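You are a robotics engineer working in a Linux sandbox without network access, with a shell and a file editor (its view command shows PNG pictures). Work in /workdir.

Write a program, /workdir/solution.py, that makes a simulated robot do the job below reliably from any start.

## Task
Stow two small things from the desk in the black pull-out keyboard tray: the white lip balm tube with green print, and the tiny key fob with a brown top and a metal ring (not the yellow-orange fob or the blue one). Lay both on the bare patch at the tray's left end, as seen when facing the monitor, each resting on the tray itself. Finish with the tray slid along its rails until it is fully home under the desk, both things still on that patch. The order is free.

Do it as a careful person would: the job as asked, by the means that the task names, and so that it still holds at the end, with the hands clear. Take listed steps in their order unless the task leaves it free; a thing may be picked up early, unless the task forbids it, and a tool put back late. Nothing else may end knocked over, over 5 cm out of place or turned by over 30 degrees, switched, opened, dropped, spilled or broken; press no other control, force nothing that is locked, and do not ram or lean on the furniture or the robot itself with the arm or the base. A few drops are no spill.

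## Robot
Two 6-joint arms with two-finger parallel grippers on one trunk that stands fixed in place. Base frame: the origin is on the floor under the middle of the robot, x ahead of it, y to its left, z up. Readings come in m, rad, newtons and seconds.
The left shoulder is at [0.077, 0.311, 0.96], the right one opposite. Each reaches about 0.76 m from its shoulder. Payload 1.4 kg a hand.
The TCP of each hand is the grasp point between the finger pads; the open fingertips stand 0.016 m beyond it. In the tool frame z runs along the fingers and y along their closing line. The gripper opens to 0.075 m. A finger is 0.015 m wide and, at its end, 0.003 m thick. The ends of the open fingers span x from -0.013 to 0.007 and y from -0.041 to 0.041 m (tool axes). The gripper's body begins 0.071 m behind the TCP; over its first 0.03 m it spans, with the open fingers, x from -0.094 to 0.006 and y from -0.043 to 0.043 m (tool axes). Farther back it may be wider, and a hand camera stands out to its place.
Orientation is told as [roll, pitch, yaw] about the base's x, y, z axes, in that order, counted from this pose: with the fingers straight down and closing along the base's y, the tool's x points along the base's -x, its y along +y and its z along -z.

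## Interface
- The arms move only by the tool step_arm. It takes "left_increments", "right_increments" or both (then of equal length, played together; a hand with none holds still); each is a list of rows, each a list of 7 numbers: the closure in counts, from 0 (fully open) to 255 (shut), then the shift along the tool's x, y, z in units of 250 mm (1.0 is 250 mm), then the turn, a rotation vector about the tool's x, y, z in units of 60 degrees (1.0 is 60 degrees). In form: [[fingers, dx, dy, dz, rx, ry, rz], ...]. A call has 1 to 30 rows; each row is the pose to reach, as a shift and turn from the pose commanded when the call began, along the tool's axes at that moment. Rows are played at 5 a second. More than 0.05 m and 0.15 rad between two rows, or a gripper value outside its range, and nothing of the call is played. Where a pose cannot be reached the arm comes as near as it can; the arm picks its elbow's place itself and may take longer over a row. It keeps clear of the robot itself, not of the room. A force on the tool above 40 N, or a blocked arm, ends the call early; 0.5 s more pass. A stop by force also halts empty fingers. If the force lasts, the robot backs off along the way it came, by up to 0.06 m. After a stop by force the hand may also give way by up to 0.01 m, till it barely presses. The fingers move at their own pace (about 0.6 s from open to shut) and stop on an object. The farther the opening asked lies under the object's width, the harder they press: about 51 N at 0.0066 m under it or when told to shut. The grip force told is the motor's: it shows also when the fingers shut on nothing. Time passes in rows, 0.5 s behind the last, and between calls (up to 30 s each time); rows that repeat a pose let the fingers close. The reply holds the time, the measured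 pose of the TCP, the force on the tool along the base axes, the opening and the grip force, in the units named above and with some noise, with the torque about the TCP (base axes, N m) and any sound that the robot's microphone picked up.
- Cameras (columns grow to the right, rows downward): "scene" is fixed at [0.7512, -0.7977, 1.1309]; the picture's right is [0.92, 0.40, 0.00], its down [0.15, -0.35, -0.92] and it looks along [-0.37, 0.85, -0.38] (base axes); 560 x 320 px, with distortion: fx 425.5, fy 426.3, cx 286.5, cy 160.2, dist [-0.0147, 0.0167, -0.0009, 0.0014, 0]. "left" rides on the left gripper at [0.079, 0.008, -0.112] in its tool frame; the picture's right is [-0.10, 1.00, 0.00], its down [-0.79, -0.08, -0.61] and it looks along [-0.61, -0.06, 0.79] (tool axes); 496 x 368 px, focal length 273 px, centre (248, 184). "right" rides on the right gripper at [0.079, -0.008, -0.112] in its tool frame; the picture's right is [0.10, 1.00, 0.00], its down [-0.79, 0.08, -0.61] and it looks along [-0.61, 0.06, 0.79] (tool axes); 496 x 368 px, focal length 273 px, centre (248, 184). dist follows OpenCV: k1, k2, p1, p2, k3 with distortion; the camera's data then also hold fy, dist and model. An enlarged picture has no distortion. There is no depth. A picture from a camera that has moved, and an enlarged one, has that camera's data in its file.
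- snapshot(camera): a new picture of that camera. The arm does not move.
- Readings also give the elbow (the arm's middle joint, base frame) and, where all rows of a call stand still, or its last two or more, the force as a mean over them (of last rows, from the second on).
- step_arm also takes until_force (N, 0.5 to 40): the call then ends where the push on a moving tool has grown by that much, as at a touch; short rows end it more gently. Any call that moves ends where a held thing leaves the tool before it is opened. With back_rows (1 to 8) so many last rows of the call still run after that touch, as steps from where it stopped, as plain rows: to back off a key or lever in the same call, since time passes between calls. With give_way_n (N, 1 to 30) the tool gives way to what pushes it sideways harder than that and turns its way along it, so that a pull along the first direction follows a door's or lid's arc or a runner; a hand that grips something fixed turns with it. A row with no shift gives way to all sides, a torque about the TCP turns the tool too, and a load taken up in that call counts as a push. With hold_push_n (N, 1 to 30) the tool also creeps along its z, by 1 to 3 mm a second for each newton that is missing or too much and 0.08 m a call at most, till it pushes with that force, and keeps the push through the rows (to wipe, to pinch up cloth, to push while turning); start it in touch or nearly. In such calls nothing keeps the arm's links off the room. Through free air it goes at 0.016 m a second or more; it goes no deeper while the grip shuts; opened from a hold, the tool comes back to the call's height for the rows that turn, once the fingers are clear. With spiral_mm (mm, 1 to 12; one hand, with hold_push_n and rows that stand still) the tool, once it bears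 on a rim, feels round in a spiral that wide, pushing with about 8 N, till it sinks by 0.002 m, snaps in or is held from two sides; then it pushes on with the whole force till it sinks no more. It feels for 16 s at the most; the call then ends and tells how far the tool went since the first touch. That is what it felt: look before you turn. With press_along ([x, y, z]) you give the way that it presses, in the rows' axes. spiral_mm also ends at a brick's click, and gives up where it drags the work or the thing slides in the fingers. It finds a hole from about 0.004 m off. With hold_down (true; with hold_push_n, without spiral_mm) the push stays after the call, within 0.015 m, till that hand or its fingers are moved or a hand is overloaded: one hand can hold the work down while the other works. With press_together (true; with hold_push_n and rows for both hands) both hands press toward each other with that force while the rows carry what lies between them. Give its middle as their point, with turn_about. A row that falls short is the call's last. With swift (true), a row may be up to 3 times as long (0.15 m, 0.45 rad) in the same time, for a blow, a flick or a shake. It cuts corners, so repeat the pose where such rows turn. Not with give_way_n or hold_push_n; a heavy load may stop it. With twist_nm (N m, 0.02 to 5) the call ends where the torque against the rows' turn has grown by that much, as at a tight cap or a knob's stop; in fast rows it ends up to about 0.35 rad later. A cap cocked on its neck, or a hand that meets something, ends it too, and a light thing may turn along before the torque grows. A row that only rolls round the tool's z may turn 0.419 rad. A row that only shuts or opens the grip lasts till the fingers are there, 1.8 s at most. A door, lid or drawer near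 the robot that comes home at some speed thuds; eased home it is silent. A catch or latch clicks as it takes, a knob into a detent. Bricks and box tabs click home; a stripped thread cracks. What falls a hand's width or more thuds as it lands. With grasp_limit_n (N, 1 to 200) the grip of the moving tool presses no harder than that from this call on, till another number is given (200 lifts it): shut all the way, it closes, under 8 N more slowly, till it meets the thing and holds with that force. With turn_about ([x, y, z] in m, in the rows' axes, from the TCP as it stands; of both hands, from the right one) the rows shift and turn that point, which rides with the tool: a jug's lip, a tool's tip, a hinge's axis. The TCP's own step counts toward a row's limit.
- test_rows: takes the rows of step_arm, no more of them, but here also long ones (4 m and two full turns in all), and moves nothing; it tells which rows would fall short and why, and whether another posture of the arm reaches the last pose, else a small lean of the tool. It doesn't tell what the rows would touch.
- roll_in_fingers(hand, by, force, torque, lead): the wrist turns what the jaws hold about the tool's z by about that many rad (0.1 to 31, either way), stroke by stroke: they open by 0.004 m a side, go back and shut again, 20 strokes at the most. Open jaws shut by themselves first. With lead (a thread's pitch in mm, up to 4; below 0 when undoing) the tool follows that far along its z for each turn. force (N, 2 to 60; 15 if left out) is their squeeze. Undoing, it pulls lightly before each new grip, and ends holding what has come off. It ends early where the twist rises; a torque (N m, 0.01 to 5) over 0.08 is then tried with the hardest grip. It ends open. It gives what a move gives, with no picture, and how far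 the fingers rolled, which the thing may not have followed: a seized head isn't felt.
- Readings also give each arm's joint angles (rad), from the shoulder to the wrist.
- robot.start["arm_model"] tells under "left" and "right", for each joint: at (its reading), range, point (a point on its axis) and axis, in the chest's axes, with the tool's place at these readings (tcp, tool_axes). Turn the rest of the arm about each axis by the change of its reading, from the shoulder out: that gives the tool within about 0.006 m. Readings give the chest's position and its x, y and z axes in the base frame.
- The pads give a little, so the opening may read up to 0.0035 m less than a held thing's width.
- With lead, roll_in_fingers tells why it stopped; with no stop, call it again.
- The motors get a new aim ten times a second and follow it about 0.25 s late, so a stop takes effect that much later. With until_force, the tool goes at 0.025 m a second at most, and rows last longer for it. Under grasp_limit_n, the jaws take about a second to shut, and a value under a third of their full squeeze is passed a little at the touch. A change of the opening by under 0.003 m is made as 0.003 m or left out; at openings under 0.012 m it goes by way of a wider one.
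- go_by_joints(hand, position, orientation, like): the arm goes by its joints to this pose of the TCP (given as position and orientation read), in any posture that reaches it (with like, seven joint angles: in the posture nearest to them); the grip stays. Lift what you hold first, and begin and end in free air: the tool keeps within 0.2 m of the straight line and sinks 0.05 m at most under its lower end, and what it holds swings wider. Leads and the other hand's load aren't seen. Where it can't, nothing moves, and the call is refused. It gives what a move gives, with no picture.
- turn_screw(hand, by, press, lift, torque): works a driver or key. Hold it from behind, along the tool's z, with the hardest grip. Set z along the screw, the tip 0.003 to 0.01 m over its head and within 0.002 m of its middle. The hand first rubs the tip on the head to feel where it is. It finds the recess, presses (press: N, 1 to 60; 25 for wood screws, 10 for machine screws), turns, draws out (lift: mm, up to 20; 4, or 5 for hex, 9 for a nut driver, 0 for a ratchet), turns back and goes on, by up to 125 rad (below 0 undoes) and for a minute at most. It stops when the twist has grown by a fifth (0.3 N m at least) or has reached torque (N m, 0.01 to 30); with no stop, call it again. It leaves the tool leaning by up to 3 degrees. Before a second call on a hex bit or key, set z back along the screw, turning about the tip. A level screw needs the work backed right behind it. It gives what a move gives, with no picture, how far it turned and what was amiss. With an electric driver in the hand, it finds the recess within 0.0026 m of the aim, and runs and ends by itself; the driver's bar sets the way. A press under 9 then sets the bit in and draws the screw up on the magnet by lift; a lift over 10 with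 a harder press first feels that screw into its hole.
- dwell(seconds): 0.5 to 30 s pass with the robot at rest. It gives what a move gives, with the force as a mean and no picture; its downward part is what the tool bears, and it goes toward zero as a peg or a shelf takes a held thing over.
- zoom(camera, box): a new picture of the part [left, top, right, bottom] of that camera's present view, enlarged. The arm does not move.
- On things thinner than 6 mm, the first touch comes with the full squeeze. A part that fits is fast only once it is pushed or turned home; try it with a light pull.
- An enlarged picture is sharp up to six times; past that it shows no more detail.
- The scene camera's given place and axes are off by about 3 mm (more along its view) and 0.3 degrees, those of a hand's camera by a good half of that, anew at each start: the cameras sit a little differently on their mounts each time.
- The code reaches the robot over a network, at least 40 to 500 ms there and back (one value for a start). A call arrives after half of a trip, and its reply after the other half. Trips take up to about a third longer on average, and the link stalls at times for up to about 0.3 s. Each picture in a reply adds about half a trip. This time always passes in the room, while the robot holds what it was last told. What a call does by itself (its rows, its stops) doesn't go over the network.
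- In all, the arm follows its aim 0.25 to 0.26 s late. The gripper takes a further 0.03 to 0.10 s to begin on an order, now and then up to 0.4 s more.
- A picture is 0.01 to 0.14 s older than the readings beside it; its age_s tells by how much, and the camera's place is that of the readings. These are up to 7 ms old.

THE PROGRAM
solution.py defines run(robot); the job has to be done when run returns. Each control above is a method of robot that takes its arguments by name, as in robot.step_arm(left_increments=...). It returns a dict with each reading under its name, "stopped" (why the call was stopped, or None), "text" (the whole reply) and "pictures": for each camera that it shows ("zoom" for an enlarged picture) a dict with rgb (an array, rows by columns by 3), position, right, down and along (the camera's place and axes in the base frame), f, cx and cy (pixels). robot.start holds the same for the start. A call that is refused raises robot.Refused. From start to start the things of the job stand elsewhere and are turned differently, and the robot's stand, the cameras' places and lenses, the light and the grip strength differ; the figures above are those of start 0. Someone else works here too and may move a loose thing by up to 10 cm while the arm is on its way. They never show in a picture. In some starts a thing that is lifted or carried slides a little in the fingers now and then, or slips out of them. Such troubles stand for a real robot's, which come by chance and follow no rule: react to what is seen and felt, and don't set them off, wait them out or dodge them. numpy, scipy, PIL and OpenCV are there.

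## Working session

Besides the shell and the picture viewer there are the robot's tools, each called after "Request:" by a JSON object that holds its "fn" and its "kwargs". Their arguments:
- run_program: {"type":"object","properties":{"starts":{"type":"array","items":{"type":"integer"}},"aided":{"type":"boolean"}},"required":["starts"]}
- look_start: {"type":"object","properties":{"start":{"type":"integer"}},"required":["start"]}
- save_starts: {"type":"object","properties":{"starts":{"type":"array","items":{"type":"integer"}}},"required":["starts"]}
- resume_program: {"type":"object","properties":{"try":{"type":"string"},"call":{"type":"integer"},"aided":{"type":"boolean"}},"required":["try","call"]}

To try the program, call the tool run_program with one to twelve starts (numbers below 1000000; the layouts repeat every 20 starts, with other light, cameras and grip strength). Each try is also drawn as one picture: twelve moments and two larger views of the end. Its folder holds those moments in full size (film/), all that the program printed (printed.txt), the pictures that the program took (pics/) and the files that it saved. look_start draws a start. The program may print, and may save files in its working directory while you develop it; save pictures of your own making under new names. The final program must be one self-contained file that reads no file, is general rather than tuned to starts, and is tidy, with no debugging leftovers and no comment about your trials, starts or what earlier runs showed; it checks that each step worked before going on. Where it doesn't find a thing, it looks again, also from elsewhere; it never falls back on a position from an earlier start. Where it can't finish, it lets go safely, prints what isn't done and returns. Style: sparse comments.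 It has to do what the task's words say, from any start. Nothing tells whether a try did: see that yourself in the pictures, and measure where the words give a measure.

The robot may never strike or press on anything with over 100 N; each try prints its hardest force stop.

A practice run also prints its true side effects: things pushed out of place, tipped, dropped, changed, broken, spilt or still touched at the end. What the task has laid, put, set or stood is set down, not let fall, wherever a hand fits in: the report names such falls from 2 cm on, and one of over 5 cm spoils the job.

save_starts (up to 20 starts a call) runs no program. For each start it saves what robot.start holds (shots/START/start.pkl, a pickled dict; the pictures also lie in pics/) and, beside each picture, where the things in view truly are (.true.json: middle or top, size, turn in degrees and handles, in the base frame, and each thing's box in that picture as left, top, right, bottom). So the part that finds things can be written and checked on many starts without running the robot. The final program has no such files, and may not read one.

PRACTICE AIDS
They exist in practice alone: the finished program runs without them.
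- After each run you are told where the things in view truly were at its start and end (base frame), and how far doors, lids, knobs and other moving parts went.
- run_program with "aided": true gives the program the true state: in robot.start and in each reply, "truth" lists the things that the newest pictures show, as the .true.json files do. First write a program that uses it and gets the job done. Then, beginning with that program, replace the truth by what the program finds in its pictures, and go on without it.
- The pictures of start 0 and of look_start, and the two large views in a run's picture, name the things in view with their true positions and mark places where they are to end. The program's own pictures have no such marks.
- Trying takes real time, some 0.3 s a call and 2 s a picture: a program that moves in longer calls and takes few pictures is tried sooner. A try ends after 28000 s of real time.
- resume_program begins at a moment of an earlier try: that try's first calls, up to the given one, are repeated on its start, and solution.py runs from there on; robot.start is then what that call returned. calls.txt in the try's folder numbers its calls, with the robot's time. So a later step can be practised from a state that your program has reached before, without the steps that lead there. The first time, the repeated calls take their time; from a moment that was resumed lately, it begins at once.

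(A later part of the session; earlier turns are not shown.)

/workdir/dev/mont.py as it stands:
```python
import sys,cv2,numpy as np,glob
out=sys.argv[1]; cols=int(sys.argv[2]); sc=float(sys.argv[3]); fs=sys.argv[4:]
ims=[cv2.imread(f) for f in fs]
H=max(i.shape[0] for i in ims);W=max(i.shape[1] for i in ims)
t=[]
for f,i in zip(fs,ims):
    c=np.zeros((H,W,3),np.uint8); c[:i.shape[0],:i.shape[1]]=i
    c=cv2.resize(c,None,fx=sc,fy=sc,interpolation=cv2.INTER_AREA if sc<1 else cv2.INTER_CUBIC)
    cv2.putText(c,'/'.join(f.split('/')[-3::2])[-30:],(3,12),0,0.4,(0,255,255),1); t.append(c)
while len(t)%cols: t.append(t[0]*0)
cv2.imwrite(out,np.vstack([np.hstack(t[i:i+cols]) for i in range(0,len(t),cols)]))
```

```bash
cd /workdir; python3 dev/mont.py v/r308.png 4 0.8 runs/021_start308/pics/{078,091,126,129,131,151,163,186}_zoom.png; ls runs/021_start306/pics | grep png; sed -n 85,170p runs/021_start308/calls.txt | cut -c1-160
```

```text
000_left.png
000_right.png
000_scene.png
004_left.png
006_left.png
010_left.png
012_zoom.png
014_zoom.png
033_zoom.png
060_zoom.png
066_zoom.png
068_zoom.png
083_zoom.png
110_zoom.png
140_zoom.png
147_left.png
149_left.png
151_left.png
155_zoom.png
157_zoom.png
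174_zoom.png
197_zoom.png
227_zoom.png
85 111.8 s step_arm
86 112.7 s step_arm
87 114.2 s step_arm
88 115.3 s step_arm
89 116.6 s step_arm
90 117.7 s step_arm
91 118.6 s step_arm
92 119.4 s step_arm
93 120.2 s step_arm
94 121.0 s step_arm
95 122.6 s step_arm
96 124.5 s step_arm
97 127.2 s step_arm
98 128.1 s step_arm
99 129.1 s step_arm
100 130.0 s step_arm
101 131.0 s step_arm
102 132.1 s step_arm
103 133.1 s step_arm
104 135.1 s step_arm
105 136.6 s step_arm
106 136.7 s zoom
107 138.0 s step_arm
108 139.3 s step_arm
109 139.4 s zoom
110 140.9 s step_arm
111 140.9 s zoom
112 142.1 s step_arm
113 143.3 s step_arm
114 144.1 s step_arm
115 144.9 s step_arm
116 145.6 s step_arm
117 146.4 s step_arm
118 147.1 s step_arm
119 147.9 s step_arm
120 148.6 s step_arm
121 149.4 s step_arm
122 150.2 s step_arm
123 150.9 s step_arm
124 151.7 s step_arm
125 152.4 s step_arm
126 153.2 s step_arm
127 153.9 s step_arm
128 154.8 s step_arm
129 154.9 s zoom
130 156.4 s step_arm
131 157.3 s step_arm
132 158.3 s step_arm
133 159.4 s step_arm
134 160.1 s step_arm
135 160.9 s step_arm
136 161.6 s step_arm
137 162.4 s step_arm
138 163.1 s step_arm
139 164.1 s step_arm
140 164.1 s zoom
141 167.6 s step_arm
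142 171.6 s step_arm
143 173.7 s step_arm
144 175.0 s step_arm
145 176.5 s step_arm
146 177.6 s step_arm
147 178.3 s step_arm
148 179.1 s step_arm
149 179.8 s step_arm
150 180.7 s step_arm
151 182.6 s step_arm
152 183.4 s step_arm
153 184.5 s step_arm
154 185.4 s step_arm
155 186.2 s step_arm
156 186.9 s step_arm
157 187.8 s step_arm
158 189.8 s step_arm
159 191.6 s step_arm
160 191.6 s zoom
161 194.6 s step_arm
162 199.9 s step_arm
163 204.6 s step_arm
164 207.8 s step_arm
165 209.1 s step_arm
166 209.9 s step_arm
167 210.6 s step_arm
168 211.4 s step_arm
169 212.2 s step_arm
170 213.0 s step_arm
```

View /workdir/v/r308.png

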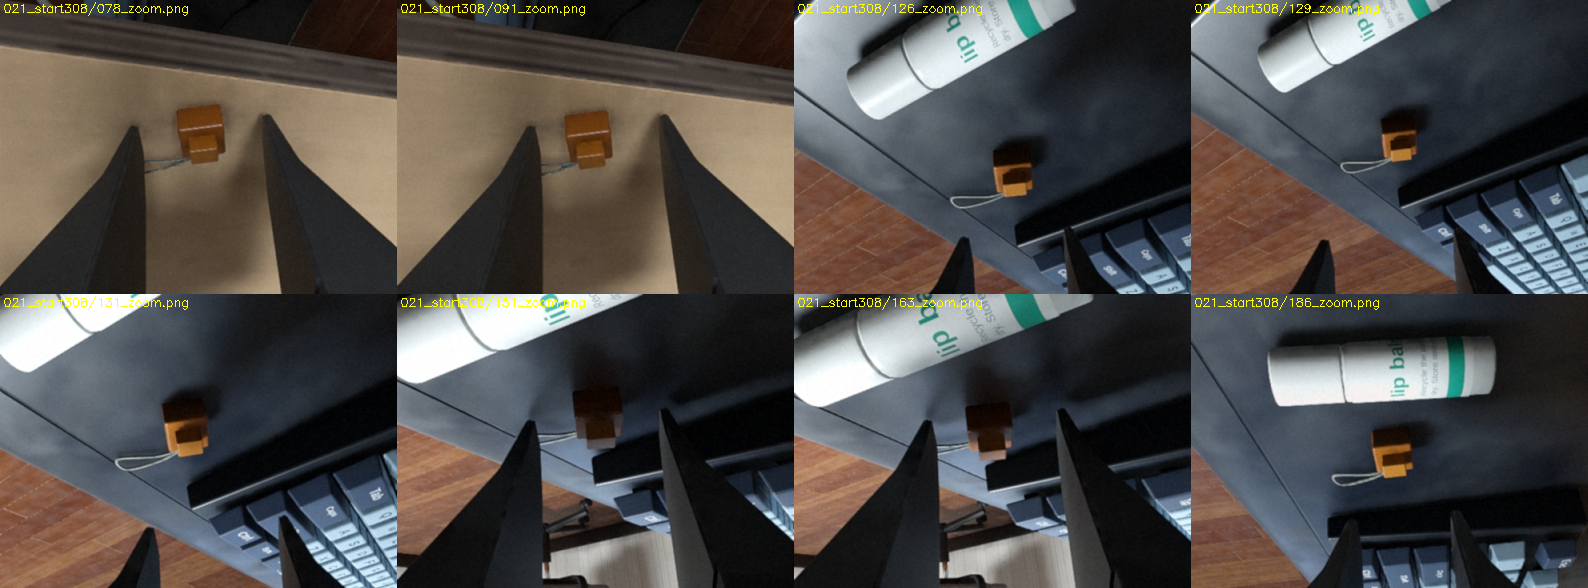

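```bash
cd /workdir; python3 dev/mont.py v/r306.png 4 0.8 runs/021_start306/pics/{083,110,140}_zoom.png runs/021_start306/pics/{147,149,151}_left.png runs/021_start306/pics/{155,157,174,197,227}_zoom.png
```

```text
(no output)
```

View /workdir/v/r306.png

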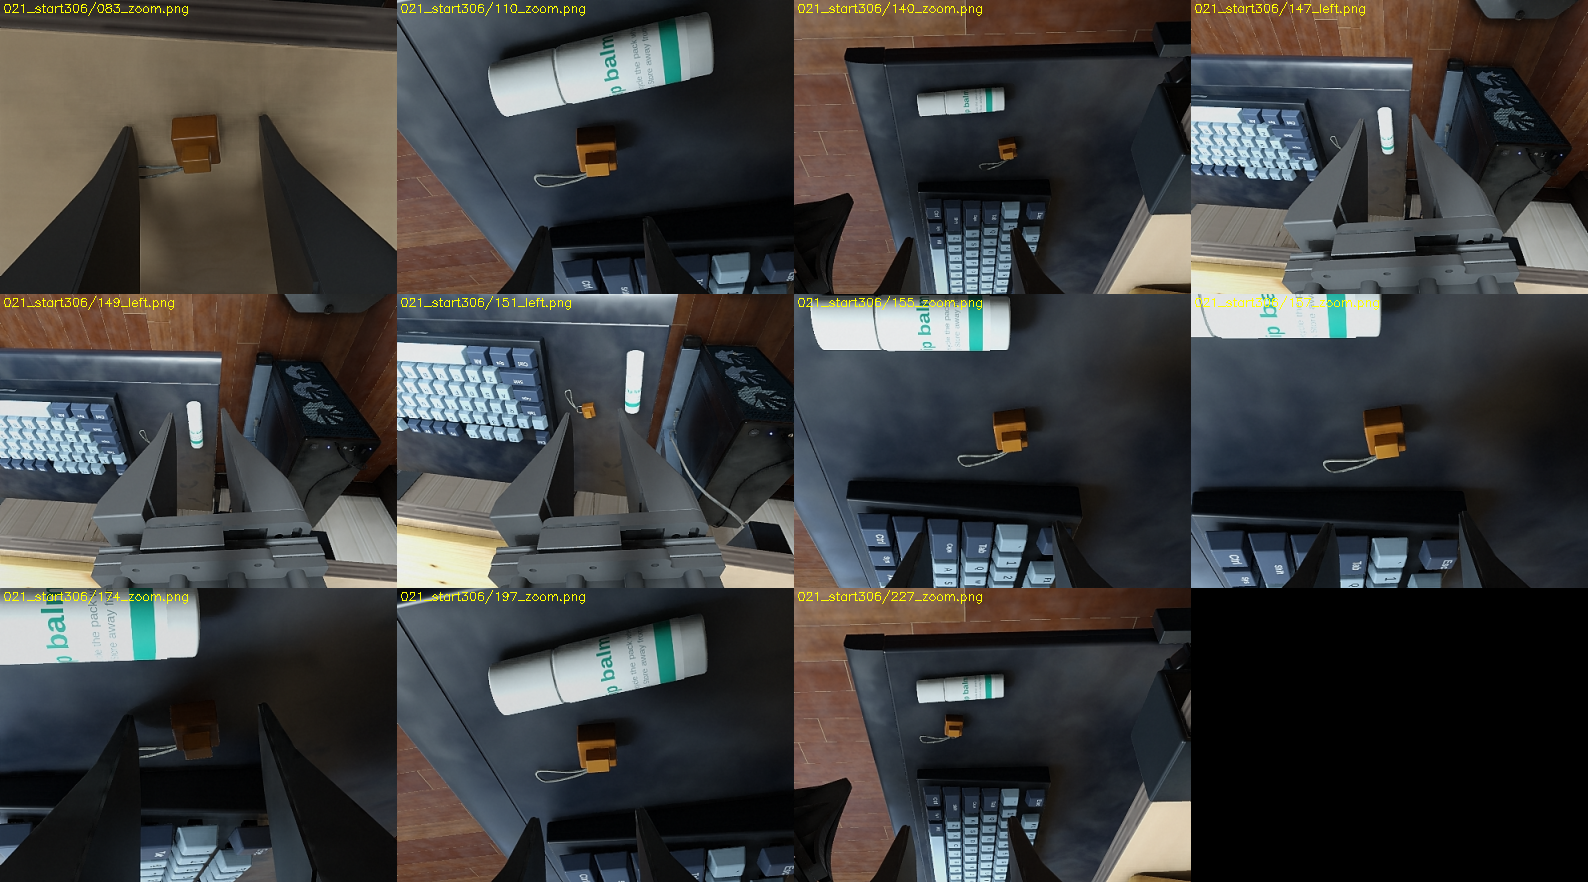

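Request:
{"fn": "run_program", "kwargs": {"starts": [510,511,512,513,514,515,516,517,518,519]}}

```text
start 510: the program ran to its end; ended at 241 s after 154 calls; force stops 0; side effects: none; picture: runs/022_start510/film.png
truly, at the start (base frame, m): lip balm middle [0.396, 0.17, 0.715], turned -45.0 degrees; keyboard tray top [0.416, -0.048, 0.568], turned -45.0 degrees; brown key fob middle [0.436, 0.284, 0.712], turned 82.0 degrees; keyboard tray middle [0.643, -0.213, 0.558], slid to 0.24 (shut 0.0, open 0.24); lip balm cap middle [0.378, 0.15, 0.715], turned -45.0 degrees; brown key fob's button middle [0.428, 0.297, 0.72], slid to -0.0 (shut 0.0, open 0.004); white remote's on button middle [0.538, 0.248, 0.723], slid to -0.0 (shut 0.0, open 0.001); white remote's cooler button middle [0.552, 0.234, 0.723], slid to -0.0 (shut 0.0, open 0.001); white remote's warmer button middle [0.558, 0.251, 0.723], slid to -0.0 (shut 0.0, open 0.001); white remote's mode button middle [0.572, 0.237, 0.723], slid to -0.0 (shut 0.0, open 0.001); left clamp knob middle [0.442, 0.091, 0.637], turned to 0.0 degrees (shut 0.0, open 90.0); white remote control middle [0.588, 0.232, 0.715], turned 72.0 degrees; microphone boom middle [0.471, 0.528, 1.003], turned to -0.0 degrees (shut 0.0, open 35.0); left speaker grille middle [0.662, 0.394, 0.849], turned -44.0 degrees; left ctrl key middle [0.426, -0.146, 0.593], slid to -0.0 (shut 0.0, open 0.004); left shift key middle [0.446, -0.14, 0.594], slid to -0.0 (shut 0.0, open 0.004)
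truly, at the end (base frame, m): lip balm middle [0.548, 0.126, 0.576], turned -46.0 degrees; keyboard tray top [0.586, 0.122, 0.568], turned -45.0 degrees; brown key fob middle [0.561, 0.074, 0.573], turned 34.0 degrees; keyboard tray middle [0.813, -0.043, 0.558], slid to -0.0 (shut 0.0, open 0.24); left Alt key middle [0.629, -0.01, 0.593], slid to -0.0 (shut 0.0, open 0.004); space key middle [0.679, -0.061, 0.593], slid to -0.0 (shut 0.0, open 0.004); system key middle [0.612, 0.006, 0.593], slid to -0.0 (shut 0.0, open 0.004); left ctrl key middle [0.596, 0.023, 0.593], slid to -0.0 (shut 0.0, open 0.004); C key middle [0.664, -0.019, 0.594], slid to -0.0 (shut 0.0, open 0.004); X key middle [0.651, -0.006, 0.594], slid to -0.0 (shut 0.0, open 0.004); V key middle [0.678, -0.033, 0.594], slid to -0.0 (shut 0.0, open 0.004); Z key middle [0.637, 0.008, 0.594], slid to -0.0 (shut 0.0, open 0.004); B key middle [0.691, -0.046, 0.594], slid to -0.0 (shut 0.0, open 0.004); N key middle [0.704, -0.06, 0.594], slid to -0.0 (shut 0.0, open 0.004); right Alt key middle [0.729, -0.112, 0.593], slid to -0.0 (shut 0.0, open 0.004); left shift key middle [0.616, 0.03, 0.594], slid to -0.0 (shut 0.0, open 0.004)
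truly, parts that move: keyboard tray slides from 0 (shut) to 240 (open) mm: 240 at the start, -0 to 240 on the way, -0 at the end; brown key fob's button slides from 0 (shut) to 4 (open) mm: -0 at the start, -0 to -0 on the way, -0 at the end; white remote's on button slides from 0 (shut) to 1 (open) mm: -0 at the start, -0 to -0 on the way, -0 at the end; white remote's cooler button slides from 0 (shut) to 1 (open) mm: -0 at the start, -0 to -0 on the way, -0 at the end; white remote's warmer button slides from 0 (shut) to 1 (open) mm: -0 at the start, -0 to -0 on the way, -0 at the end; white remote's mode button slides from 0 (shut) to 1 (open) mm: -0 at the start, -0 to -0 on the way, -0 at the end; left clamp knob turns from 0 (shut) to 90 (open) degrees: 0 at the start, 0 to 0 on the way, 0 at the end; microphone boom turns from 0 (shut) to 35 (open) degrees: -0 at the start, -0 to -0 on the way, -0 at the end
Done: the key fob and the lip balm lie on the patch, and the tray is home.

start 511: the program ran to its end; ended at 352 s after 225 calls; force stops 1, the hardest at 40 N; side effects: none; picture: runs/022_start511/film.png
truly, at the start (base frame, m): lip balm middle [0.432, 0.205, 0.715], turned -45.0 degrees; keyboard tray top [0.451, -0.013, 0.568], turned -45.0 degrees; brown key fob middle [0.414, 0.402, 0.712], turned -111.0 degrees; keyboard tray middle [0.678, -0.178, 0.558], slid to 0.24 (shut 0.0, open 0.24); lip balm cap middle [0.413, 0.186, 0.715], turned -45.0 degrees; brown key fob's button middle [0.419, 0.387, 0.72], slid to -0.0 (shut 0.0, open 0.004); white remote's on button middle [0.573, 0.283, 0.723], slid to -0.0 (shut 0.0, open 0.001); white remote's cooler button middle [0.588, 0.269, 0.723], slid to -0.0 (shut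 0.0, open 0.001); left clamp knob middle [0.477, 0.127, 0.637], turned to 0.0 degrees (shut 0.0, open 90.0); white remote's warmer button middle [0.593, 0.286, 0.723], slid to -0.0 (shut 0.0, open 0.001); white remote's mode button middle [0.608, 0.272, 0.723], slid to -0.0 (shut 0.0, open 0.001); left ctrl key middle [0.461, -0.111, 0.593], slid to -0.0 (shut 0.0, open 0.004); left shift key middle [0.482, -0.104, 0.594], slid to -0.0 (shut 0.0, open 0.004); caps lock key middle [0.492, -0.088, 0.595], slid to -0.0 (shut 0.0, open 0.004); Tab key middle [0.504, -0.073, 0.597], slid to -0.0 (shut 0.0, open 0.004); system key middle [0.478, -0.128, 0.593], slid to -0.0 (shut 0.0, open 0.004)
truly, at the end (base frame, m): lip balm middle [0.574, 0.154, 0.576], turned -48.0 degrees; keyboard tray top [0.621, 0.157, 0.568], turned -45.0 degrees; brown key fob middle [0.689, 0.188, 0.573], turned 176.0 degrees; keyboard tray middle [0.848, -0.008, 0.558], slid to 0.0 (shut 0.0, open 0.24); left clamp knob middle [0.477, 0.127, 0.637], turned to 0.0 degrees (shut 0.0, open 90.0); left ctrl key middle [0.631, 0.058, 0.593], slid to -0.0 (shut 0.0, open 0.004); lip balm cap middle [0.555, 0.136, 0.576], turned -48.0 degrees; system key middle [0.647, 0.041, 0.593], slid to -0.0 (shut 0.0, open 0.004); left Alt key middle [0.664, 0.024, 0.593], slid to -0.0 (shut 0.0, open 0.004); left shift key middle [0.651, 0.065, 0.594], slid to -0.0 (shut 0.0, open 0.004); Z key middle [0.673, 0.043, 0.594], slid to -0.0 (shut 0.0, open 0.004); X key middle [0.686, 0.029, 0.594], slid to -0.0 (shut 0.0, open 0.004); caps lock key middle [0.661, 0.082, 0.595], slid to -0.0 (shut 0.0, open 0.004); A key middle [0.679, 0.063, 0.595], slid to -0.0 (shut 0.0, open 0.004); C key middle [0.699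, 0.016, 0.594], slid to -0.0 (shut 0.0, open 0.004); S key middle [0.693, 0.049, 0.595], slid to -0.0 (shut 0.0, open 0.004)
truly, parts that move: keyboard tray slides from 0 (shut) to 240 (open) mm: 240 at the start, -0 to 240 on the way, 0 at the end; brown key fob's button slides from 0 (shut) to 4 (open) mm: -0 at the start, -0 to -0 on the way, -0 at the end; white remote's on button slides from 0 (shut) to 1 (open) mm: -0 at the start, -0 to -0 on the way, -0 at the end; white remote's cooler button slides from 0 (shut) to 1 (open) mm: -0 at the start, -0 to -0 on the way, -0 at the end; left clamp knob turns from 0 (shut) to 90 (open) degrees: 0 at the start, 0 to 0 on the way, 0 at the end; white remote's warmer button slides from 0 (shut) to 1 (open) mm: -0 at the start, -0 to -0 on the way, -0 at the end; white remote's mode button slides from 0 (shut) to 1 (open) mm: -0 at the start, -0 to -0 on the way, -0 at the end; left ctrl key slides from 0 (shut) to 4 (open) mm: -0 at the start, -0 to -0 on the way, -0 at the end
Done: the key fob and the lip balm lie on the patch, and the tray is home.

start 512: the program ran to its end; ended at 242 s after 156 calls; force stops 0; side effects: none; picture: runs/022_start512/film.png
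truly, at the start (base frame, m): lip balm middle [0.361, 0.134, 0.715], turned -45.0 degrees; keyboard tray top [0.381, -0.083, 0.568], turned -45.0 degrees; brown key fob middle [0.367, 0.346, 0.712], turned -133.0 degrees; keyboard tray middle [0.608, -0.249, 0.558], slid to 0.24 (shut 0.0, open 0.24); lip balm cap middle [0.342, 0.115, 0.715], turned -45.0 degrees; white remote's on button middle [0.503, 0.213, 0.723], slid to -0.0 (shut 0.0, open 0.001); brown key fob's button middle [0.367, 0.331, 0.72], slid to -0.0 (shut 0.0, open 0.004); white remote's cooler button middle [0.517, 0.199, 0.723], slid to -0.0 (shut 0.0, open 0.001); microphone boom swivel middle [0.408, 0.477, 0.977], turned to -0.0 degrees (shut 0.0, open 60.0); microphone boom wing knob middle [0.388, 0.497, 0.979], turned to 0.0 degrees (shut 0.0, open 90.0); microphone boom middle [0.435, 0.492, 1.003], turned to -0.0 degrees (shut 0.0, open 35.0); white remote control middle [0.553, 0.197, 0.715], turned 72.0 degrees; left clamp knob middle [0.407, 0.056, 0.637], turned to 0.0 degrees (shut 0.0, open 90.0); left ctrl key middle [0.391, -0.182, 0.593], slid to -0.0 (shut 0.0, open 0.004); caps lock key middle [0.421, -0.158, 0.595], slid to -0.0 (shut 0.0, open 0.004); left shift key middle [0.411, -0.175, 0.594], slid to -0.0 (shut 0.0, open 0.004)
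truly, at the end (base frame, m): lip balm middle [0.515, 0.085, 0.576], turned -47.0 degrees; brown key fob middle [0.542, 0.06, 0.573], turned -172.0 degrees; keyboard tray middle [0.777, -0.079, 0.558], slid to 0.0 (shut 0.0, open 0.24); space key middle [0.644, -0.096, 0.593], slid to -0.0 (shut 0.0, open 0.004); right Alt key middle [0.694, -0.147, 0.593], slid to -0.0 (shut 0.0, open 0.004); Fn key middle [0.711, -0.164, 0.593], slid to -0.0 (shut 0.0, open 0.004); left Alt key middle [0.594, -0.046, 0.593], slid to -0.0 (shut 0.0, open 0.004); N key middle [0.669, -0.095, 0.594], slid to -0.0 (shut 0.0, open 0.004); M key middle [0.682, -0.108, 0.594], slid to -0.0 (shut 0.0, open 0.004); B key middle [0.656, -0.081, 0.594], slid to -0.0 (shut 0.0, open 0.004); menu key middle [0.727, -0.181, 0.593], slid to -0.0 (shut 0.0, open 0.004); comma key middle [0.696, -0.122, 0.594], slid to -0.0 (shut 0.0, open 0.004); V key middle [0.642, -0.068, 0.594], slid to -0.0 (shut 0.0, open 0.004); full stop key middle [0.709, -0.135, 0.594], slid to -0.0 (shut 0.0, open 0.004); C key middle [0.629, -0.054, 0.594], slid to -0.0 (shut 0.0, open 0.004); system key middle [0.577, -0.029, 0.593], slid to -0.0 (shut 0.0, open 0.004)
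truly, parts that move: keyboard tray slides from 0 (shut) to 240 (open) mm: 240 at the start, -0 to 240 on the way, 0 at the end; white remote's on button slides from 0 (shut) to 1 (open) mm: -0 at the start, -0 to -0 on the way, -0 at the end; brown key fob's button slides from 0 (shut) to 4 (open) mm: -0 at the start, -0 to -0 on the way, -0 at the end; white remote's cooler button slides from 0 (shut) to 1 (open) mm: -0 at the start, -0 to -0 on the way, -0 at the end; microphone boom swivel turns from 0 (shut) to 60 (open) degrees: -0 at the start, -0 to -0 on the way, -0 at the end; microphone boom wing knob turns from 0 (shut) to 90 (open) degrees: 0 at the start, 0 to 0 on the way, 0 at the end; microphone boom turns from 0 (shut) to 35 (open) degrees: -0 at the start, -0 to -0 on the way, -0 at the end; left clamp knob turns from 0 (shut) to 90 (open) degrees: 0 at the start, 0 to 0 on the way, 0 at the end
Done: the key fob and the lip balm lie on the patch, and the tray is home.

start 513: the program ran to its end; ended at 229 s after 163 calls; force stops 0; side effects: none; picture: runs/022_start513/film.png
truly, at the start (base frame, m): lip balm middle [0.432, 0.134, 0.715], turned -45.0 degrees; keyboard tray top [0.451, -0.083, 0.568], turned -45.0 degrees; brown key fob middle [0.513, 0.258, 0.712], turned -134.0 degrees; keyboard tray middle [0.678, -0.249, 0.558], slid to 0.24 (shut 0.0, open 0.24); lip balm cap middle [0.413, 0.115, 0.715], turned -45.0 degrees; brown key fob's button middle [0.512, 0.243, 0.72], slid to -0.0 (shut 0.0, open 0.004); white remote's on button middle [0.573, 0.213, 0.723], slid to -0.0 (shut 0.0, open 0.001); white remote's cooler button middle [0.588, 0.199, 0.723], slid to -0.0 (shut 0.0, open 0.001); white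 remote's warmer button middle [0.593, 0.215, 0.723], slid to -0.0 (shut 0.0, open 0.001); microphone boom swivel middle [0.479, 0.477, 0.977], turned to -0.0 degrees (shut 0.0, open 60.0); white remote's mode button middle [0.608, 0.202, 0.723], slid to -0.0 (shut 0.0, open 0.001); left clamp knob middle [0.477, 0.056, 0.637], turned to 0.0 degrees (shut 0.0, open 90.0); white remote control middle [0.624, 0.196, 0.715], turned 72.0 degrees; microphone boom middle [0.506, 0.492, 1.003], turned to -0.0 degrees (shut 0.0, open 35.0); microphone stand middle [0.501, 0.491, 0.834], turned -45.0 degrees; left speaker grille middle [0.697, 0.359, 0.849], turned -44.0 degrees
truly, at the end (base frame, m): lip balm middle [0.568, 0.097, 0.576], turned -44.0 degrees; brown key fob middle [0.599, 0.067, 0.573], turned -130.0 degrees; keyboard tray middle [0.848, -0.079, 0.558], slid to -0.0 (shut 0.0, open 0.24); system key middle [0.648, -0.029, 0.593], slid to -0.0 (shut 0.0, open 0.004); left Alt key middle [0.664, -0.046, 0.593], slid to -0.0 (shut 0.0, open 0.004); left ctrl key middle [0.631, -0.012, 0.593], slid to -0.0 (shut 0.0, open 0.004); space key middle [0.715, -0.097, 0.593], slid to -0.0 (shut 0.0, open 0.004); Z key middle [0.673, -0.028, 0.594], slid to -0.0 (shut 0.0, open 0.004); left shift key middle [0.651, -0.006, 0.594], slid to -0.0 (shut 0.0, open 0.004); X key middle [0.686, -0.041, 0.594], slid to -0.0 (shut 0.0, open 0.004); C key middle [0.7, -0.055, 0.594], slid to -0.0 (shut 0.0, open 0.004); left clamp knob middle [0.477, 0.056, 0.637], turned to 0.0 degrees (shut 0.0, open 90.0); V key middle [0.713, -0.068, 0.594], slid to -0.0 (shut 0.0, open 0.004); B key middle [0.726, -0.082, 0.594], slid to -0.0 (shut 0.0, open 0.004); brown key fob's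 button middle [0.6, 0.052, 0.581], slid to -0.0 (shut 0.0, open 0.004); A key middle [0.68, -0.007, 0.595], slid to -0.0 (shut 0.0, open 0.004)
truly, parts that move: keyboard tray slides from 0 (shut) to 240 (open) mm: 240 at the start, 0 to 240 on the way, -0 at the end; brown key fob's button slides from 0 (shut) to 4 (open) mm: -0 at the start, -0 to -0 on the way, -0 at the end; white remote's on button slides from 0 (shut) to 1 (open) mm: -0 at the start, -0 to -0 on the way, -0 at the end; white remote's cooler button slides from 0 (shut) to 1 (open) mm: -0 at the start, -0 to -0 on the way, -0 at the end; white remote's warmer button slides from 0 (shut) to 1 (open) mm: -0 at the start, -0 to -0 on the way, -0 at the end; microphone boom swivel turns from 0 (shut) to 60 (open) degrees: -0 at the start, -0 to -0 on the way, -0 at the end; white remote's mode button slides from 0 (shut) to 1 (open) mm: -0 at the start, -0 to -0 on the way, -0 at the end; left clamp knob turns from 0 (shut) to 90 (open) degrees: 0 at the start, 0 to 0 on the way, 0 at the end
Done: the key fob and the lip balm lie on the patch, and the tray is home.

start 514: the program ran to its end; ended at 272 s after 156 calls; force stops 1, the hardest at 40 N; side effects: none; picture: runs/022_start514/film.png
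truly, at the start (base frame, m): lip balm middle [0.467, 0.099, 0.715], turned -45.0 degrees; keyboard tray top [0.487, -0.118, 0.568], turned -45.0 degrees; brown key fob middle [0.416, 0.157, 0.712], turned -26.0 degrees; keyboard tray middle [0.714, -0.284, 0.558], slid to 0.24 (shut 0.0, open 0.24); microphone boom swivel middle [0.514, 0.441, 0.977], turned to -0.0 degrees (shut 0.0, open 60.0); microphone boom middle [0.541, 0.457, 1.003], turned to -0.0 degrees (shut 0.0, open 35.0); microphone stand middle [0.536, 0.456, 0.834], turned -45.0 degrees; microphone lead loop middle [0.626, 0.6, 0.995]; lip balm cap middle [0.448, 0.08, 0.715], turned -45.0 degrees; brown key fob's button middle [0.431, 0.161, 0.72], slid to -0.0 (shut 0.0, open 0.004)
truly, at the end (base frame, m): lip balm middle [0.611, 0.043, 0.576], turned 119.0 degrees; brown key fob middle [0.642, 0.009, 0.573], turned -172.0 degrees; keyboard tray middle [0.883, -0.114, 0.558], slid to -0.0 (shut 0.0, open 0.24); left ctrl key middle [0.666, -0.047, 0.593], slid to -0.0 (shut 0.0, open 0.004); system key middle [0.683, -0.064, 0.593], slid to -0.0 (shut 0.0, open 0.004); left clamp knob middle [0.513, 0.021, 0.637], turned to 0.0 degrees (shut 0.0, open 90.0); left Alt key middle [0.7, -0.081, 0.593], slid to -0.0 (shut 0.0, open 0.004); brown key fob's button middle [0.632, -0.003, 0.581], slid to -0.0 (shut 0.0, open 0.004); lip balm cap middle [0.587, 0.031, 0.576], turned 119.0 degrees; left shift key middle [0.687, -0.041, 0.594], slid to -0.0 (shut 0.0, open 0.004); Z key middle [0.708, -0.063, 0.594], slid to -0.0 (shut 0.0, open 0.004); X key middle [0.722, -0.076, 0.594], slid to -0.0 (shut 0.0, open 0.004); space key middle [0.75, -0.132, 0.593], slid to -0.0 (shut 0.0, open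 0.004); C key middle [0.735, -0.09, 0.594], slid to -0.0 (shut 0.0, open 0.004); V key middle [0.748, -0.103, 0.594], slid to -0.0 (shut 0.0, open 0.004); caps lock key middle [0.697, -0.024, 0.595], slid to -0.0 (shut 0.0, open 0.004)
truly, parts that move: keyboard tray slides from 0 (shut) to 240 (open) mm: 240 at the start, -0 to 240 on the way, -0 at the end; microphone boom swivel turns from 0 (shut) to 60 (open) degrees: -0 at the start, -0 to -0 on the way, -0 at the end; microphone boom turns from 0 (shut) to 35 (open) degrees: -0 at the start, -0 to -0 on the way, -0 at the end; brown key fob's button slides from 0 (shut) to 4 (open) mm: -0 at the start, -0 to -0 on the way, -0 at the end; left ctrl key slides from 0 (shut) to 4 (open) mm: -0 at the start, -0 to -0 on the way, -0 at the end; left shift key slides from 0 (shut) to 4 (open) mm: -0 at the start, -0 to -0 on the way, -0 at the end; caps lock key slides from 0 (shut) to 4 (open) mm: -0 at the start, -0 to -0 on the way, -0 at the end; system key slides from 0 (shut) to 4 (open) mm: -0 at the start, -0 to -0 on the way, -0 at the end
Done: the key fob and the lip balm lie on the patch, and the tray is home.

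start 515: the program ran to its end; ended at 288 s after 176 calls; force stops 0; side effects: none; picture: runs/022_start515/film.png
truly, at the start (base frame, m): lip balm middle [0.432, 0.134, 0.715], turned -45.0 degrees; keyboard tray top [0.451, -0.083, 0.568], turned -45.0 degrees; brown key fob middle [0.462, 0.283, 0.712], turned -168.0 degrees; keyboard tray middle [0.678, -0.249, 0.558], slid to 0.24 (shut 0.0, open 0.24); lip balm cap middle [0.413, 0.115, 0.715], turned -45.0 degrees; brown key fob's button middle [0.453, 0.271, 0.72], slid to -0.0 (shut 0.0, open 0.004); microphone boom swivel middle [0.479, 0.477, 0.977], turned to -0.0 degrees (shut 0.0, open 60.0); microphone boom wing knob middle [0.459, 0.497, 0.979], turned to 0.0 degrees (shut 0.0, open 90.0); microphone boom middle [0.506, 0.492, 1.003], turned to -0.0 degrees (shut 0.0, open 35.0); left clamp knob middle [0.477, 0.056, 0.637], turned to 0.0 degrees (shut 0.0, open 90.0); white remote control middle [0.624, 0.196, 0.715], turned 72.0 degrees
truly, at the end (base frame, m): lip balm middle [0.578, 0.081, 0.576], turned -52.0 degrees; brown key fob middle [0.602, 0.037, 0.573], turned 31.0 degrees; keyboard tray middle [0.848, -0.079, 0.558], slid to 0.0 (shut 0.0, open 0.24); system key middle [0.648, -0.029, 0.593], slid to -0.0 (shut 0.0, open 0.004); left ctrl key middle [0.631, -0.012, 0.593], slid to -0.0 (shut 0.0, open 0.004); left Alt key middle [0.664, -0.046, 0.593], slid to -0.0 (shut 0.0, open 0.004); left clamp knob middle [0.477, 0.056, 0.637], turned to 0.0 degrees (shut 0.0, open 90.0); left shift key middle [0.651, -0.006, 0.594], slid to -0.0 (shut 0.0, open 0.004); Z key middle [0.673, -0.028, 0.594], slid to -0.0 (shut 0.0, open 0.004); space key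 middle [0.714, -0.097, 0.593], slid to -0.0 (shut 0.0, open 0.004); X key middle [0.686, -0.041, 0.594], slid to -0.0 (shut 0.0, open 0.004); lip balm cap middle [0.557, 0.064, 0.576], turned -52.0 degrees; C key middle [0.7, -0.055, 0.594], slid to -0.0 (shut 0.0, open 0.004); V key middle [0.713, -0.068, 0.594], slid to -0.0 (shut 0.0, open 0.004); brown key fob's button middle [0.607, 0.052, 0.581], slid to -0.0 (shut 0.0, open 0.004); caps lock key middle [0.661, 0.011, 0.595], slid to -0.0 (shut 0.0, open 0.004)
truly, parts that move: keyboard tray slides from 0 (shut) to 240 (open) mm: 240 at the start, -0 to 240 on the way, 0 at the end; brown key fob's button slides from 0 (shut) to 4 (open) mm: -0 at the start, -0 to -0 on the way, -0 at the end; microphone boom swivel turns from 0 (shut) to 60 (open) degrees: -0 at the start, -0 to -0 on the way, -0 at the end; microphone boom wing knob turns from 0 (shut) to 90 (open) degrees: 0 at the start, 0 to 0 on the way, 0 at the end; microphone boom turns from 0 (shut) to 35 (open) degrees: -0 at the start, -0 to -0 on the way, -0 at the end; left clamp knob turns from 0 (shut) to 90 (open) degrees: 0 at the start, 0 to 0 on the way, 0 at the end; left ctrl key slides from 0 (shut) to 4 (open) mm: -0 at the start, -0 to -0 on the way, -0 at the end; left shift key slides from 0 (shut) to 4 (open) mm: -0 at the start, -0 to -0 on the way, -0 at the end
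Done: the key fob and the lip balm lie on the patch, and the tray is home.

start 516: the program ran to its end; ended at 287 s after 177 calls; force stops 1, the hardest at 40 N; side effects: none; picture: runs/022_start516/film.png
truly, at the start (base frame, m): lip balm middle [0.467, 0.169, 0.715], turned -45.0 degrees; keyboard tray top [0.487, -0.048, 0.568], turned -45.0 degrees; brown key fob middle [0.411, 0.405, 0.712], turned -153.0 degrees; keyboard tray middle [0.714, -0.213, 0.558], slid to 0.24 (shut 0.0, open 0.24); microphone boom wing knob middle [0.494, 0.532, 0.979], turned to 0.0 degrees (shut 0.0, open 90.0); microphone boom swivel middle [0.514, 0.512, 0.977], turned to -0.0 degrees (shut 0.0, open 60.0); microphone boom middle [0.542, 0.527, 1.003], turned to -0.0 degrees (shut 0.0, open 35.0); brown key fob's button middle [0.405, 0.39, 0.72], slid to -0.0 (shut 0.0, open 0.004); microphone stand middle [0.536, 0.527, 0.834], turned -45.0 degrees; lip balm cap middle [0.448, 0.15, 0.715], turned -45.0 degrees; microphone lead loop middle [0.626, 0.671, 0.995]
truly, at the end (base frame, m): lip balm middle [0.62, 0.108, 0.576], turned -54.0 degrees; brown key fob middle [0.657, 0.089, 0.573], turned -170.0 degrees; keyboard tray middle [0.883, -0.044, 0.558], slid to -0.0 (shut 0.0, open 0.24); left clamp knob middle [0.513, 0.091, 0.637], turned to 0.0 degrees (shut 0.0, open 90.0); lip balm cap middle [0.598, 0.092, 0.576], turned -54.0 degrees; left ctrl key middle [0.666, 0.023, 0.593], slid to -0.0 (shut 0.0, open 0.004); system key middle [0.683, 0.006, 0.593], slid to -0.0 (shut 0.0, open 0.004); left Alt key middle [0.7, -0.011, 0.593], slid to -0.0 (shut 0.0, open 0.004); brown key fob's button middle [0.647, 0.076, 0.581],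 slid to -0.0 (shut 0.0, open 0.004); left shift key middle [0.687, 0.03, 0.594], slid to -0.0 (shut 0.0, open 0.004); Z key middle [0.708, 0.008, 0.594], slid to -0.0 (shut 0.0, open 0.004); X key middle [0.722, -0.006, 0.594], slid to -0.0 (shut 0.0, open 0.004); caps lock key middle [0.697, 0.046, 0.595], slid to -0.0 (shut 0.0, open 0.004); C key middle [0.735, -0.019, 0.594], slid to -0.0 (shut 0.0, open 0.004); A key middle [0.715, 0.028, 0.595], slid to -0.0 (shut 0.0, open 0.004); space key middle [0.75, -0.061, 0.593], slid to -0.0 (shut 0.0, open 0.004)
truly, parts that move: keyboard tray slides from 0 (shut) to 240 (open) mm: 240 at the start, -0 to 240 on the way, -0 at the end; microphone boom wing knob turns from 0 (shut) to 90 (open) degrees: 0 at the start, 0 to 0 on the way, 0 at the end; microphone boom swivel turns from 0 (shut) to 60 (open) degrees: -0 at the start, -0 to -0 on the way, -0 at the end; microphone boom turns from 0 (shut) to 35 (open) degrees: -0 at the start, -0 to -0 on the way, -0 at the end; brown key fob's button slides from 0 (shut) to 4 (open) mm: -0 at the start, -0 to -0 on the way, -0 at the end; left ctrl key slides from 0 (shut) to 4 (open) mm: -0 at the start, -0 to -0 on the way, -0 at the end; left shift key slides from 0 (shut) to 4 (open) mm: -0 at the start, -0 to -0 on the way, -0 at the end; caps lock key slides from 0 (shut) to 4 (open) mm: -0 at the start, -0 to -0 on the way, -0 at the end
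Done: the key fob and the lip balm lie on the patch, and the tray is home.

start 517: the program ran to its end; ended at 287 s after 208 calls; force stops 0; side effects: none; picture: runs/022_start517/film.png
truly, at the start (base frame, m): lip balm middle [0.467, 0.099, 0.715], turned -45.0 degrees; keyboard tray top [0.487, -0.119, 0.568], turned -45.0 degrees; brown key fob middle [0.465, 0.256, 0.712], turned 95.0 degrees; keyboard tray middle [0.714, -0.284, 0.558], slid to 0.24 (shut 0.0, open 0.24); microphone boom wing knob middle [0.494, 0.462, 0.979], turned to 0.0 degrees (shut 0.0, open 90.0); microphone boom swivel middle [0.514, 0.441, 0.977], turned to -0.0 degrees (shut 0.0, open 60.0); microphone boom middle [0.542, 0.457, 1.003], turned to -0.0 degrees (shut 0.0, open 35.0); lip balm cap middle [0.448, 0.079, 0.715], turned -45.0 degrees; left ctrl key middle [0.497, -0.217, 0.593], slid to -0.0 (shut 0.0, open 0.004); microphone stand middle [0.536, 0.456, 0.834], turned -45.0 degrees; left shift key middle [0.517, -0.211, 0.594], slid to -0.0 (shut 0.0, open 0.004); system key middle [0.514, -0.234, 0.593], slid to -0.0 (shut 0.0, open 0.004); caps lock key middle [0.527, -0.194, 0.595], slid to -0.0 (shut 0.0, open 0.004); Tab key middle [0.539, -0.179, 0.597], slid to -0.0 (shut 0.0, open 0.004); left Alt key middle [0.53, -0.251, 0.593], slid to -0.0 (shut 0.0, open 0.004); Z key middle [0.539, -0.233, 0.594], slid to -0.0 (shut 0.0, open 0.004)
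truly, at the end (base frame, m): lip balm middle [0.613, 0.056, 0.576], turned -49.0 degrees; keyboard tray top [0.656, 0.051, 0.568], turned -45.0 degrees; brown key fob middle [0.691, 0.08, 0.573], turned 55.0 degrees; keyboard tray middle [0.883, -0.114, 0.558], slid to 0.0 (shut 0.0, open 0.24); left clamp knob middle [0.513, 0.021, 0.637], turned to 0.0 degrees (shut 0.0, open 90.0); left ctrl key middle [0.666, -0.048, 0.593], slid to -0.0 (shut 0.0, open 0.004); system key middle [0.683, -0.064, 0.593], slid to -0.0 (shut 0.0, open 0.004); left Alt key middle [0.7, -0.081, 0.593], slid to -0.0 (shut 0.0, open 0.004); lip balm cap middle [0.593, 0.038, 0.576], turned -49.0 degrees; left shift key middle [0.687, -0.041, 0.594], slid to -0.0 (shut 0.0, open 0.004); Z key middle [0.708, -0.063, 0.594], slid to -0.0 (shut 0.0, open 0.004); X key middle [0.722, -0.076, 0.594], slid to -0.0 (shut 0.0, open 0.004); caps lock key middle [0.697, -0.024, 0.595], slid to -0.0 (shut 0.0, open 0.004); C key middle [0.735, -0.09, 0.594], slid to -0.0 (shut 0.0, open 0.004); A key middle [0.715, -0.043, 0.595], slid to -0.0 (shut 0.0, open 0.004); space key middle [0.75, -0.132, 0.593], slid to -0.0 (shut 0.0, open 0.004)
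truly, parts that move: keyboard tray slides from 0 (shut) to 240 (open) mm: 240 at the start, -0 to 240 on the way, 0 at the end; microphone boom wing knob turns from 0 (shut) to 90 (open) degrees: 0 at the start, 0 to 0 on the way, 0 at the end; microphone boom swivel turns from 0 (shut) to 60 (open) degrees: -0 at the start, -0 to -0 on the way, -0 at the end; microphone boom turns from 0 (shut) to 35 (open) degrees: -0 at the start, -0 to -0 on the way, -0 at the end; left ctrl key slides from 0 (shut) to 4 (open) mm: -0 at the start, -0 to -0 on the way, -0 at the end; left shift key slides from 0 (shut) to 4 (open) mm: -0 at the start, -0 to -0 on the way, -0 at the end; system key slides from 0 (shut) to 4 (open) mm: -0 at the start, -0 to -0 on the way, -0 at the end; caps lock key slides from 0 (shut) to 4 (open) mm: -0 at the start, -0 to -0 on the way, -0 at the end
Done: the key fob and the lip balm lie on the patch, and the tray is home.

start 518: the program ran to its end; ended at 201 s after 144 calls; force stops 0; side effects: none; picture: runs/022_start518/film.png
truly, at the start (base frame, m): lip balm middle [0.432, 0.134, 0.715], turned -45.0 degrees; keyboard tray top [0.451, -0.083, 0.568], turned -45.0 degrees; brown key fob middle [0.339, 0.251, 0.712], turned 44.0 degrees; keyboard tray middle [0.678, -0.249, 0.558], slid to 0.24 (shut 0.0, open 0.24); lip balm cap middle [0.413, 0.115, 0.715], turned -45.0 degrees; white remote's on button middle [0.573, 0.213, 0.723], slid to -0.0 (shut 0.0, open 0.001); white remote's cooler button middle [0.588, 0.199, 0.723], slid to -0.0 (shut 0.0, open 0.001); white remote's warmer button middle [0.593, 0.215, 0.723], slid to -0.0 (shut 0.0, open 0.001); microphone boom swivel middle [0.479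, 0.477, 0.977], turned to -0.0 degrees (shut 0.0, open 60.0); white remote's mode button middle [0.608, 0.202, 0.723], slid to -0.0 (shut 0.0, open 0.001); microphone boom wing knob middle [0.459, 0.497, 0.979], turned to 0.0 degrees (shut 0.0, open 90.0); white remote control middle [0.624, 0.196, 0.715], turned 72.0 degrees; microphone boom middle [0.506, 0.492, 1.003], turned to -0.0 degrees (shut 0.0, open 35.0); left clamp knob middle [0.477, 0.056, 0.637], turned to 0.0 degrees (shut 0.0, open 90.0); microphone stand middle [0.501, 0.491, 0.834], turned -45.0 degrees; left speaker grille middle [0.697, 0.359, 0.849], turned -44.0 degrees
truly, at the end (base frame, m): lip balm middle [0.58, 0.088, 0.576], turned -48.0 degrees; brown key fob middle [0.601, 0.039, 0.573], turned 37.0 degrees; keyboard tray middle [0.848, -0.079, 0.558], slid to 0.0 (shut 0.0, open 0.24); system key middle [0.648, -0.029, 0.593], slid to -0.0 (shut 0.0, open 0.004); left ctrl key middle [0.631, -0.012, 0.593], slid to -0.0 (shut 0.0, open 0.004); left Alt key middle [0.664, -0.046, 0.593], slid to -0.0 (shut 0.0, open 0.004); left shift key middle [0.651, -0.006, 0.594], slid to -0.0 (shut 0.0, open 0.004); left clamp knob middle [0.477, 0.056, 0.637], turned to 0.0 degrees (shut 0.0, open 90.0); Z key middle [0.673, -0.028, 0.594], slid to -0.0 (shut 0.0, open 0.004); space key middle [0.715, -0.097, 0.593], slid to -0.0 (shut 0.0, open 0.004); X key middle [0.686, -0.041, 0.594], slid to -0.0 (shut 0.0, open 0.004); C key middle [0.7, -0.055, 0.594], slid to -0.0 (shut 0.0, open 0.004); V key middle [0.713, -0.068, 0.594], slid to -0.0 (shut 0.0, open 0.004); lip balm cap middle [0.561, 0.069, 0.576], turned -48.0 degrees; brown key fob's button middle [0.604, 0.054, 0.581], slid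 to -0.0 (shut 0.0, open 0.004); caps lock key middle [0.661, 0.011, 0.595], slid to -0.0 (shut 0.0, open 0.004)
truly, parts that move: keyboard tray slides from 0 (shut) to 240 (open) mm: 240 at the start, -0 to 240 on the way, 0 at the end; white remote's on button slides from 0 (shut) to 1 (open) mm: -0 at the start, -0 to -0 on the way, -0 at the end; white remote's cooler button slides from 0 (shut) to 1 (open) mm: -0 at the start, -0 to -0 on the way, -0 at the end; white remote's warmer button slides from 0 (shut) to 1 (open) mm: -0 at the start, -0 to -0 on the way, -0 at the end; microphone boom swivel turns from 0 (shut) to 60 (open) degrees: -0 at the start, -0 to -0 on the way, -0 at the end; white remote's mode button slides from 0 (shut) to 1 (open) mm: -0 at the start, -0 to -0 on the way, -0 at the end; microphone boom wing knob turns from 0 (shut) to 90 (open) degrees: 0 at the start, 0 to 0 on the way, 0 at the end; microphone boom turns from 0 (shut) to 35 (open) degrees: -0 at the start, -0 to -0 on the way, -0 at the end
Done: the key fob and the lip balm lie on the patch, and the tray is home.

start 519: the program ran to its end; ended at 233 s after 151 calls; force stops 0; side effects: none; picture: runs/022_start519/film.png
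truly, at the start (base frame, m): lip balm middle [0.396, 0.099, 0.715], turned -45.0 degrees; keyboard tray top [0.416, -0.119, 0.568], turned -45.0 degrees; brown key fob middle [0.277, 0.255, 0.712], turned -51.0 degrees; keyboard tray middle [0.643, -0.284, 0.558], slid to 0.24 (shut 0.0, open 0.24); lip balm cap middle [0.378, 0.079, 0.715], turned -45.0 degrees; white remote's on button middle [0.538, 0.177, 0.723], slid to -0.0 (shut 0.0, open 0.001); white remote's cooler button middle [0.552, 0.163, 0.723], slid to -0.0 (shut 0.0, open 0.001); white remote's warmer button middle [0.558, 0.18, 0.723], slid to -0.0 (shut 0.0, open 0.001); white remote's mode button middle [0.572, 0.166, 0.723], slid to -0.0 (shut 0.0, open 0.001); white remote control middle [0.588, 0.161, 0.715], turned 72.0 degrees; left clamp knob middle [0.442, 0.021, 0.637], turned to 0.0 degrees (shut 0.0, open 90.0); microphone boom middle [0.471, 0.457, 1.003], turned to -0.0 degrees (shut 0.0, open 35.0); left speaker grille middle [0.662, 0.323, 0.849], turned -44.0 degrees; microphone stand middle [0.465, 0.456, 0.834], turned -45.0 degrees; left ctrl key middle [0.426, -0.217, 0.593], slid to -0.0 (shut 0.0, open 0.004); caps lock key middle [0.456, -0.194, 0.595], slid to -0.0 (shut 0.0, open 0.004)
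truly, at the end (base frame, m): lip balm middle [0.548, 0.047, 0.576], turned -50.0 degrees; keyboard tray top [0.586, 0.051, 0.568], turned -45.0 degrees; brown key fob middle [0.573, 0.015, 0.573], turned -157.0 degrees; keyboard tray middle [0.813, -0.114, 0.558], slid to 0.0 (shut 0.0, open 0.24); left Alt key middle [0.629, -0.081, 0.593], slid to -0.0 (shut 0.0, open 0.004); space key middle [0.679, -0.132, 0.593], slid to -0.0 (shut 0.0, open 0.004); system key middle [0.612, -0.065, 0.593], slid to -0.0 (shut 0.0, open 0.004); left ctrl key middle [0.596, -0.048, 0.593], slid to -0.0 (shut 0.0, open 0.004); C key middle [0.664, -0.09, 0.594], slid to -0.0 (shut 0.0, open 0.004); V key middle [0.678, -0.104, 0.594], slid to -0.0 (shut 0.0, open 0.004); X key middle [0.651, -0.077, 0.594], slid to -0.0 (shut 0.0, open 0.004); B key middle [0.691, -0.117, 0.594], slid to -0.0 (shut 0.0, open 0.004); Z key middle [0.638, -0.063, 0.594], slid to -0.0 (shut 0.0, open 0.004); N key middle [0.704, -0.131, 0.594], slid to -0.0 (shut 0.0, open 0.004); right Alt key middle [0.729, -0.183, 0.593], slid to -0.0 (shut 0.0, open 0.004); left shift key middle [0.616, -0.041, 0.594], slid to -0.0 (shut 0.0, open 0.004)
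truly, parts that move: keyboard tray slides from 0 (shut) to 240 (open) mm: 240 at the start, -0 to 240 on the way, 0 at the end; white remote's on button slides from 0 (shut) to 1 (open) mm: -0 at the start, -0 to -0 on the way, -0 at the end; white remote's cooler button slides from 0 (shut) to 1 (open) mm: -0 at the start, -0 to -0 on the way, -0 at the end; white remote's warmer button slides from 0 (shut) to 1 (open) mm: -0 at the start, -0 to -0 on the way, -0 at the end; white remote's mode button slides from 0 (shut) to 1 (open) mm: -0 at the start, -0 to -0 on the way, -0 at the end; left clamp knob turns from 0 (shut) to 90 (open) degrees: 0 at the start, 0 to 0 on the way, 0 at the end; microphone boom turns from 0 (shut) to 35 (open) degrees: -0 at the start, -0 to -0 on the way, -0 at the end; left ctrl key slides from 0 (shut) to 4 (open) mm: -0 at the start, -0 to -0 on the way, -0 at the end
Done: the key fob and the lip balm lie on the patch, and the tray is home.
```

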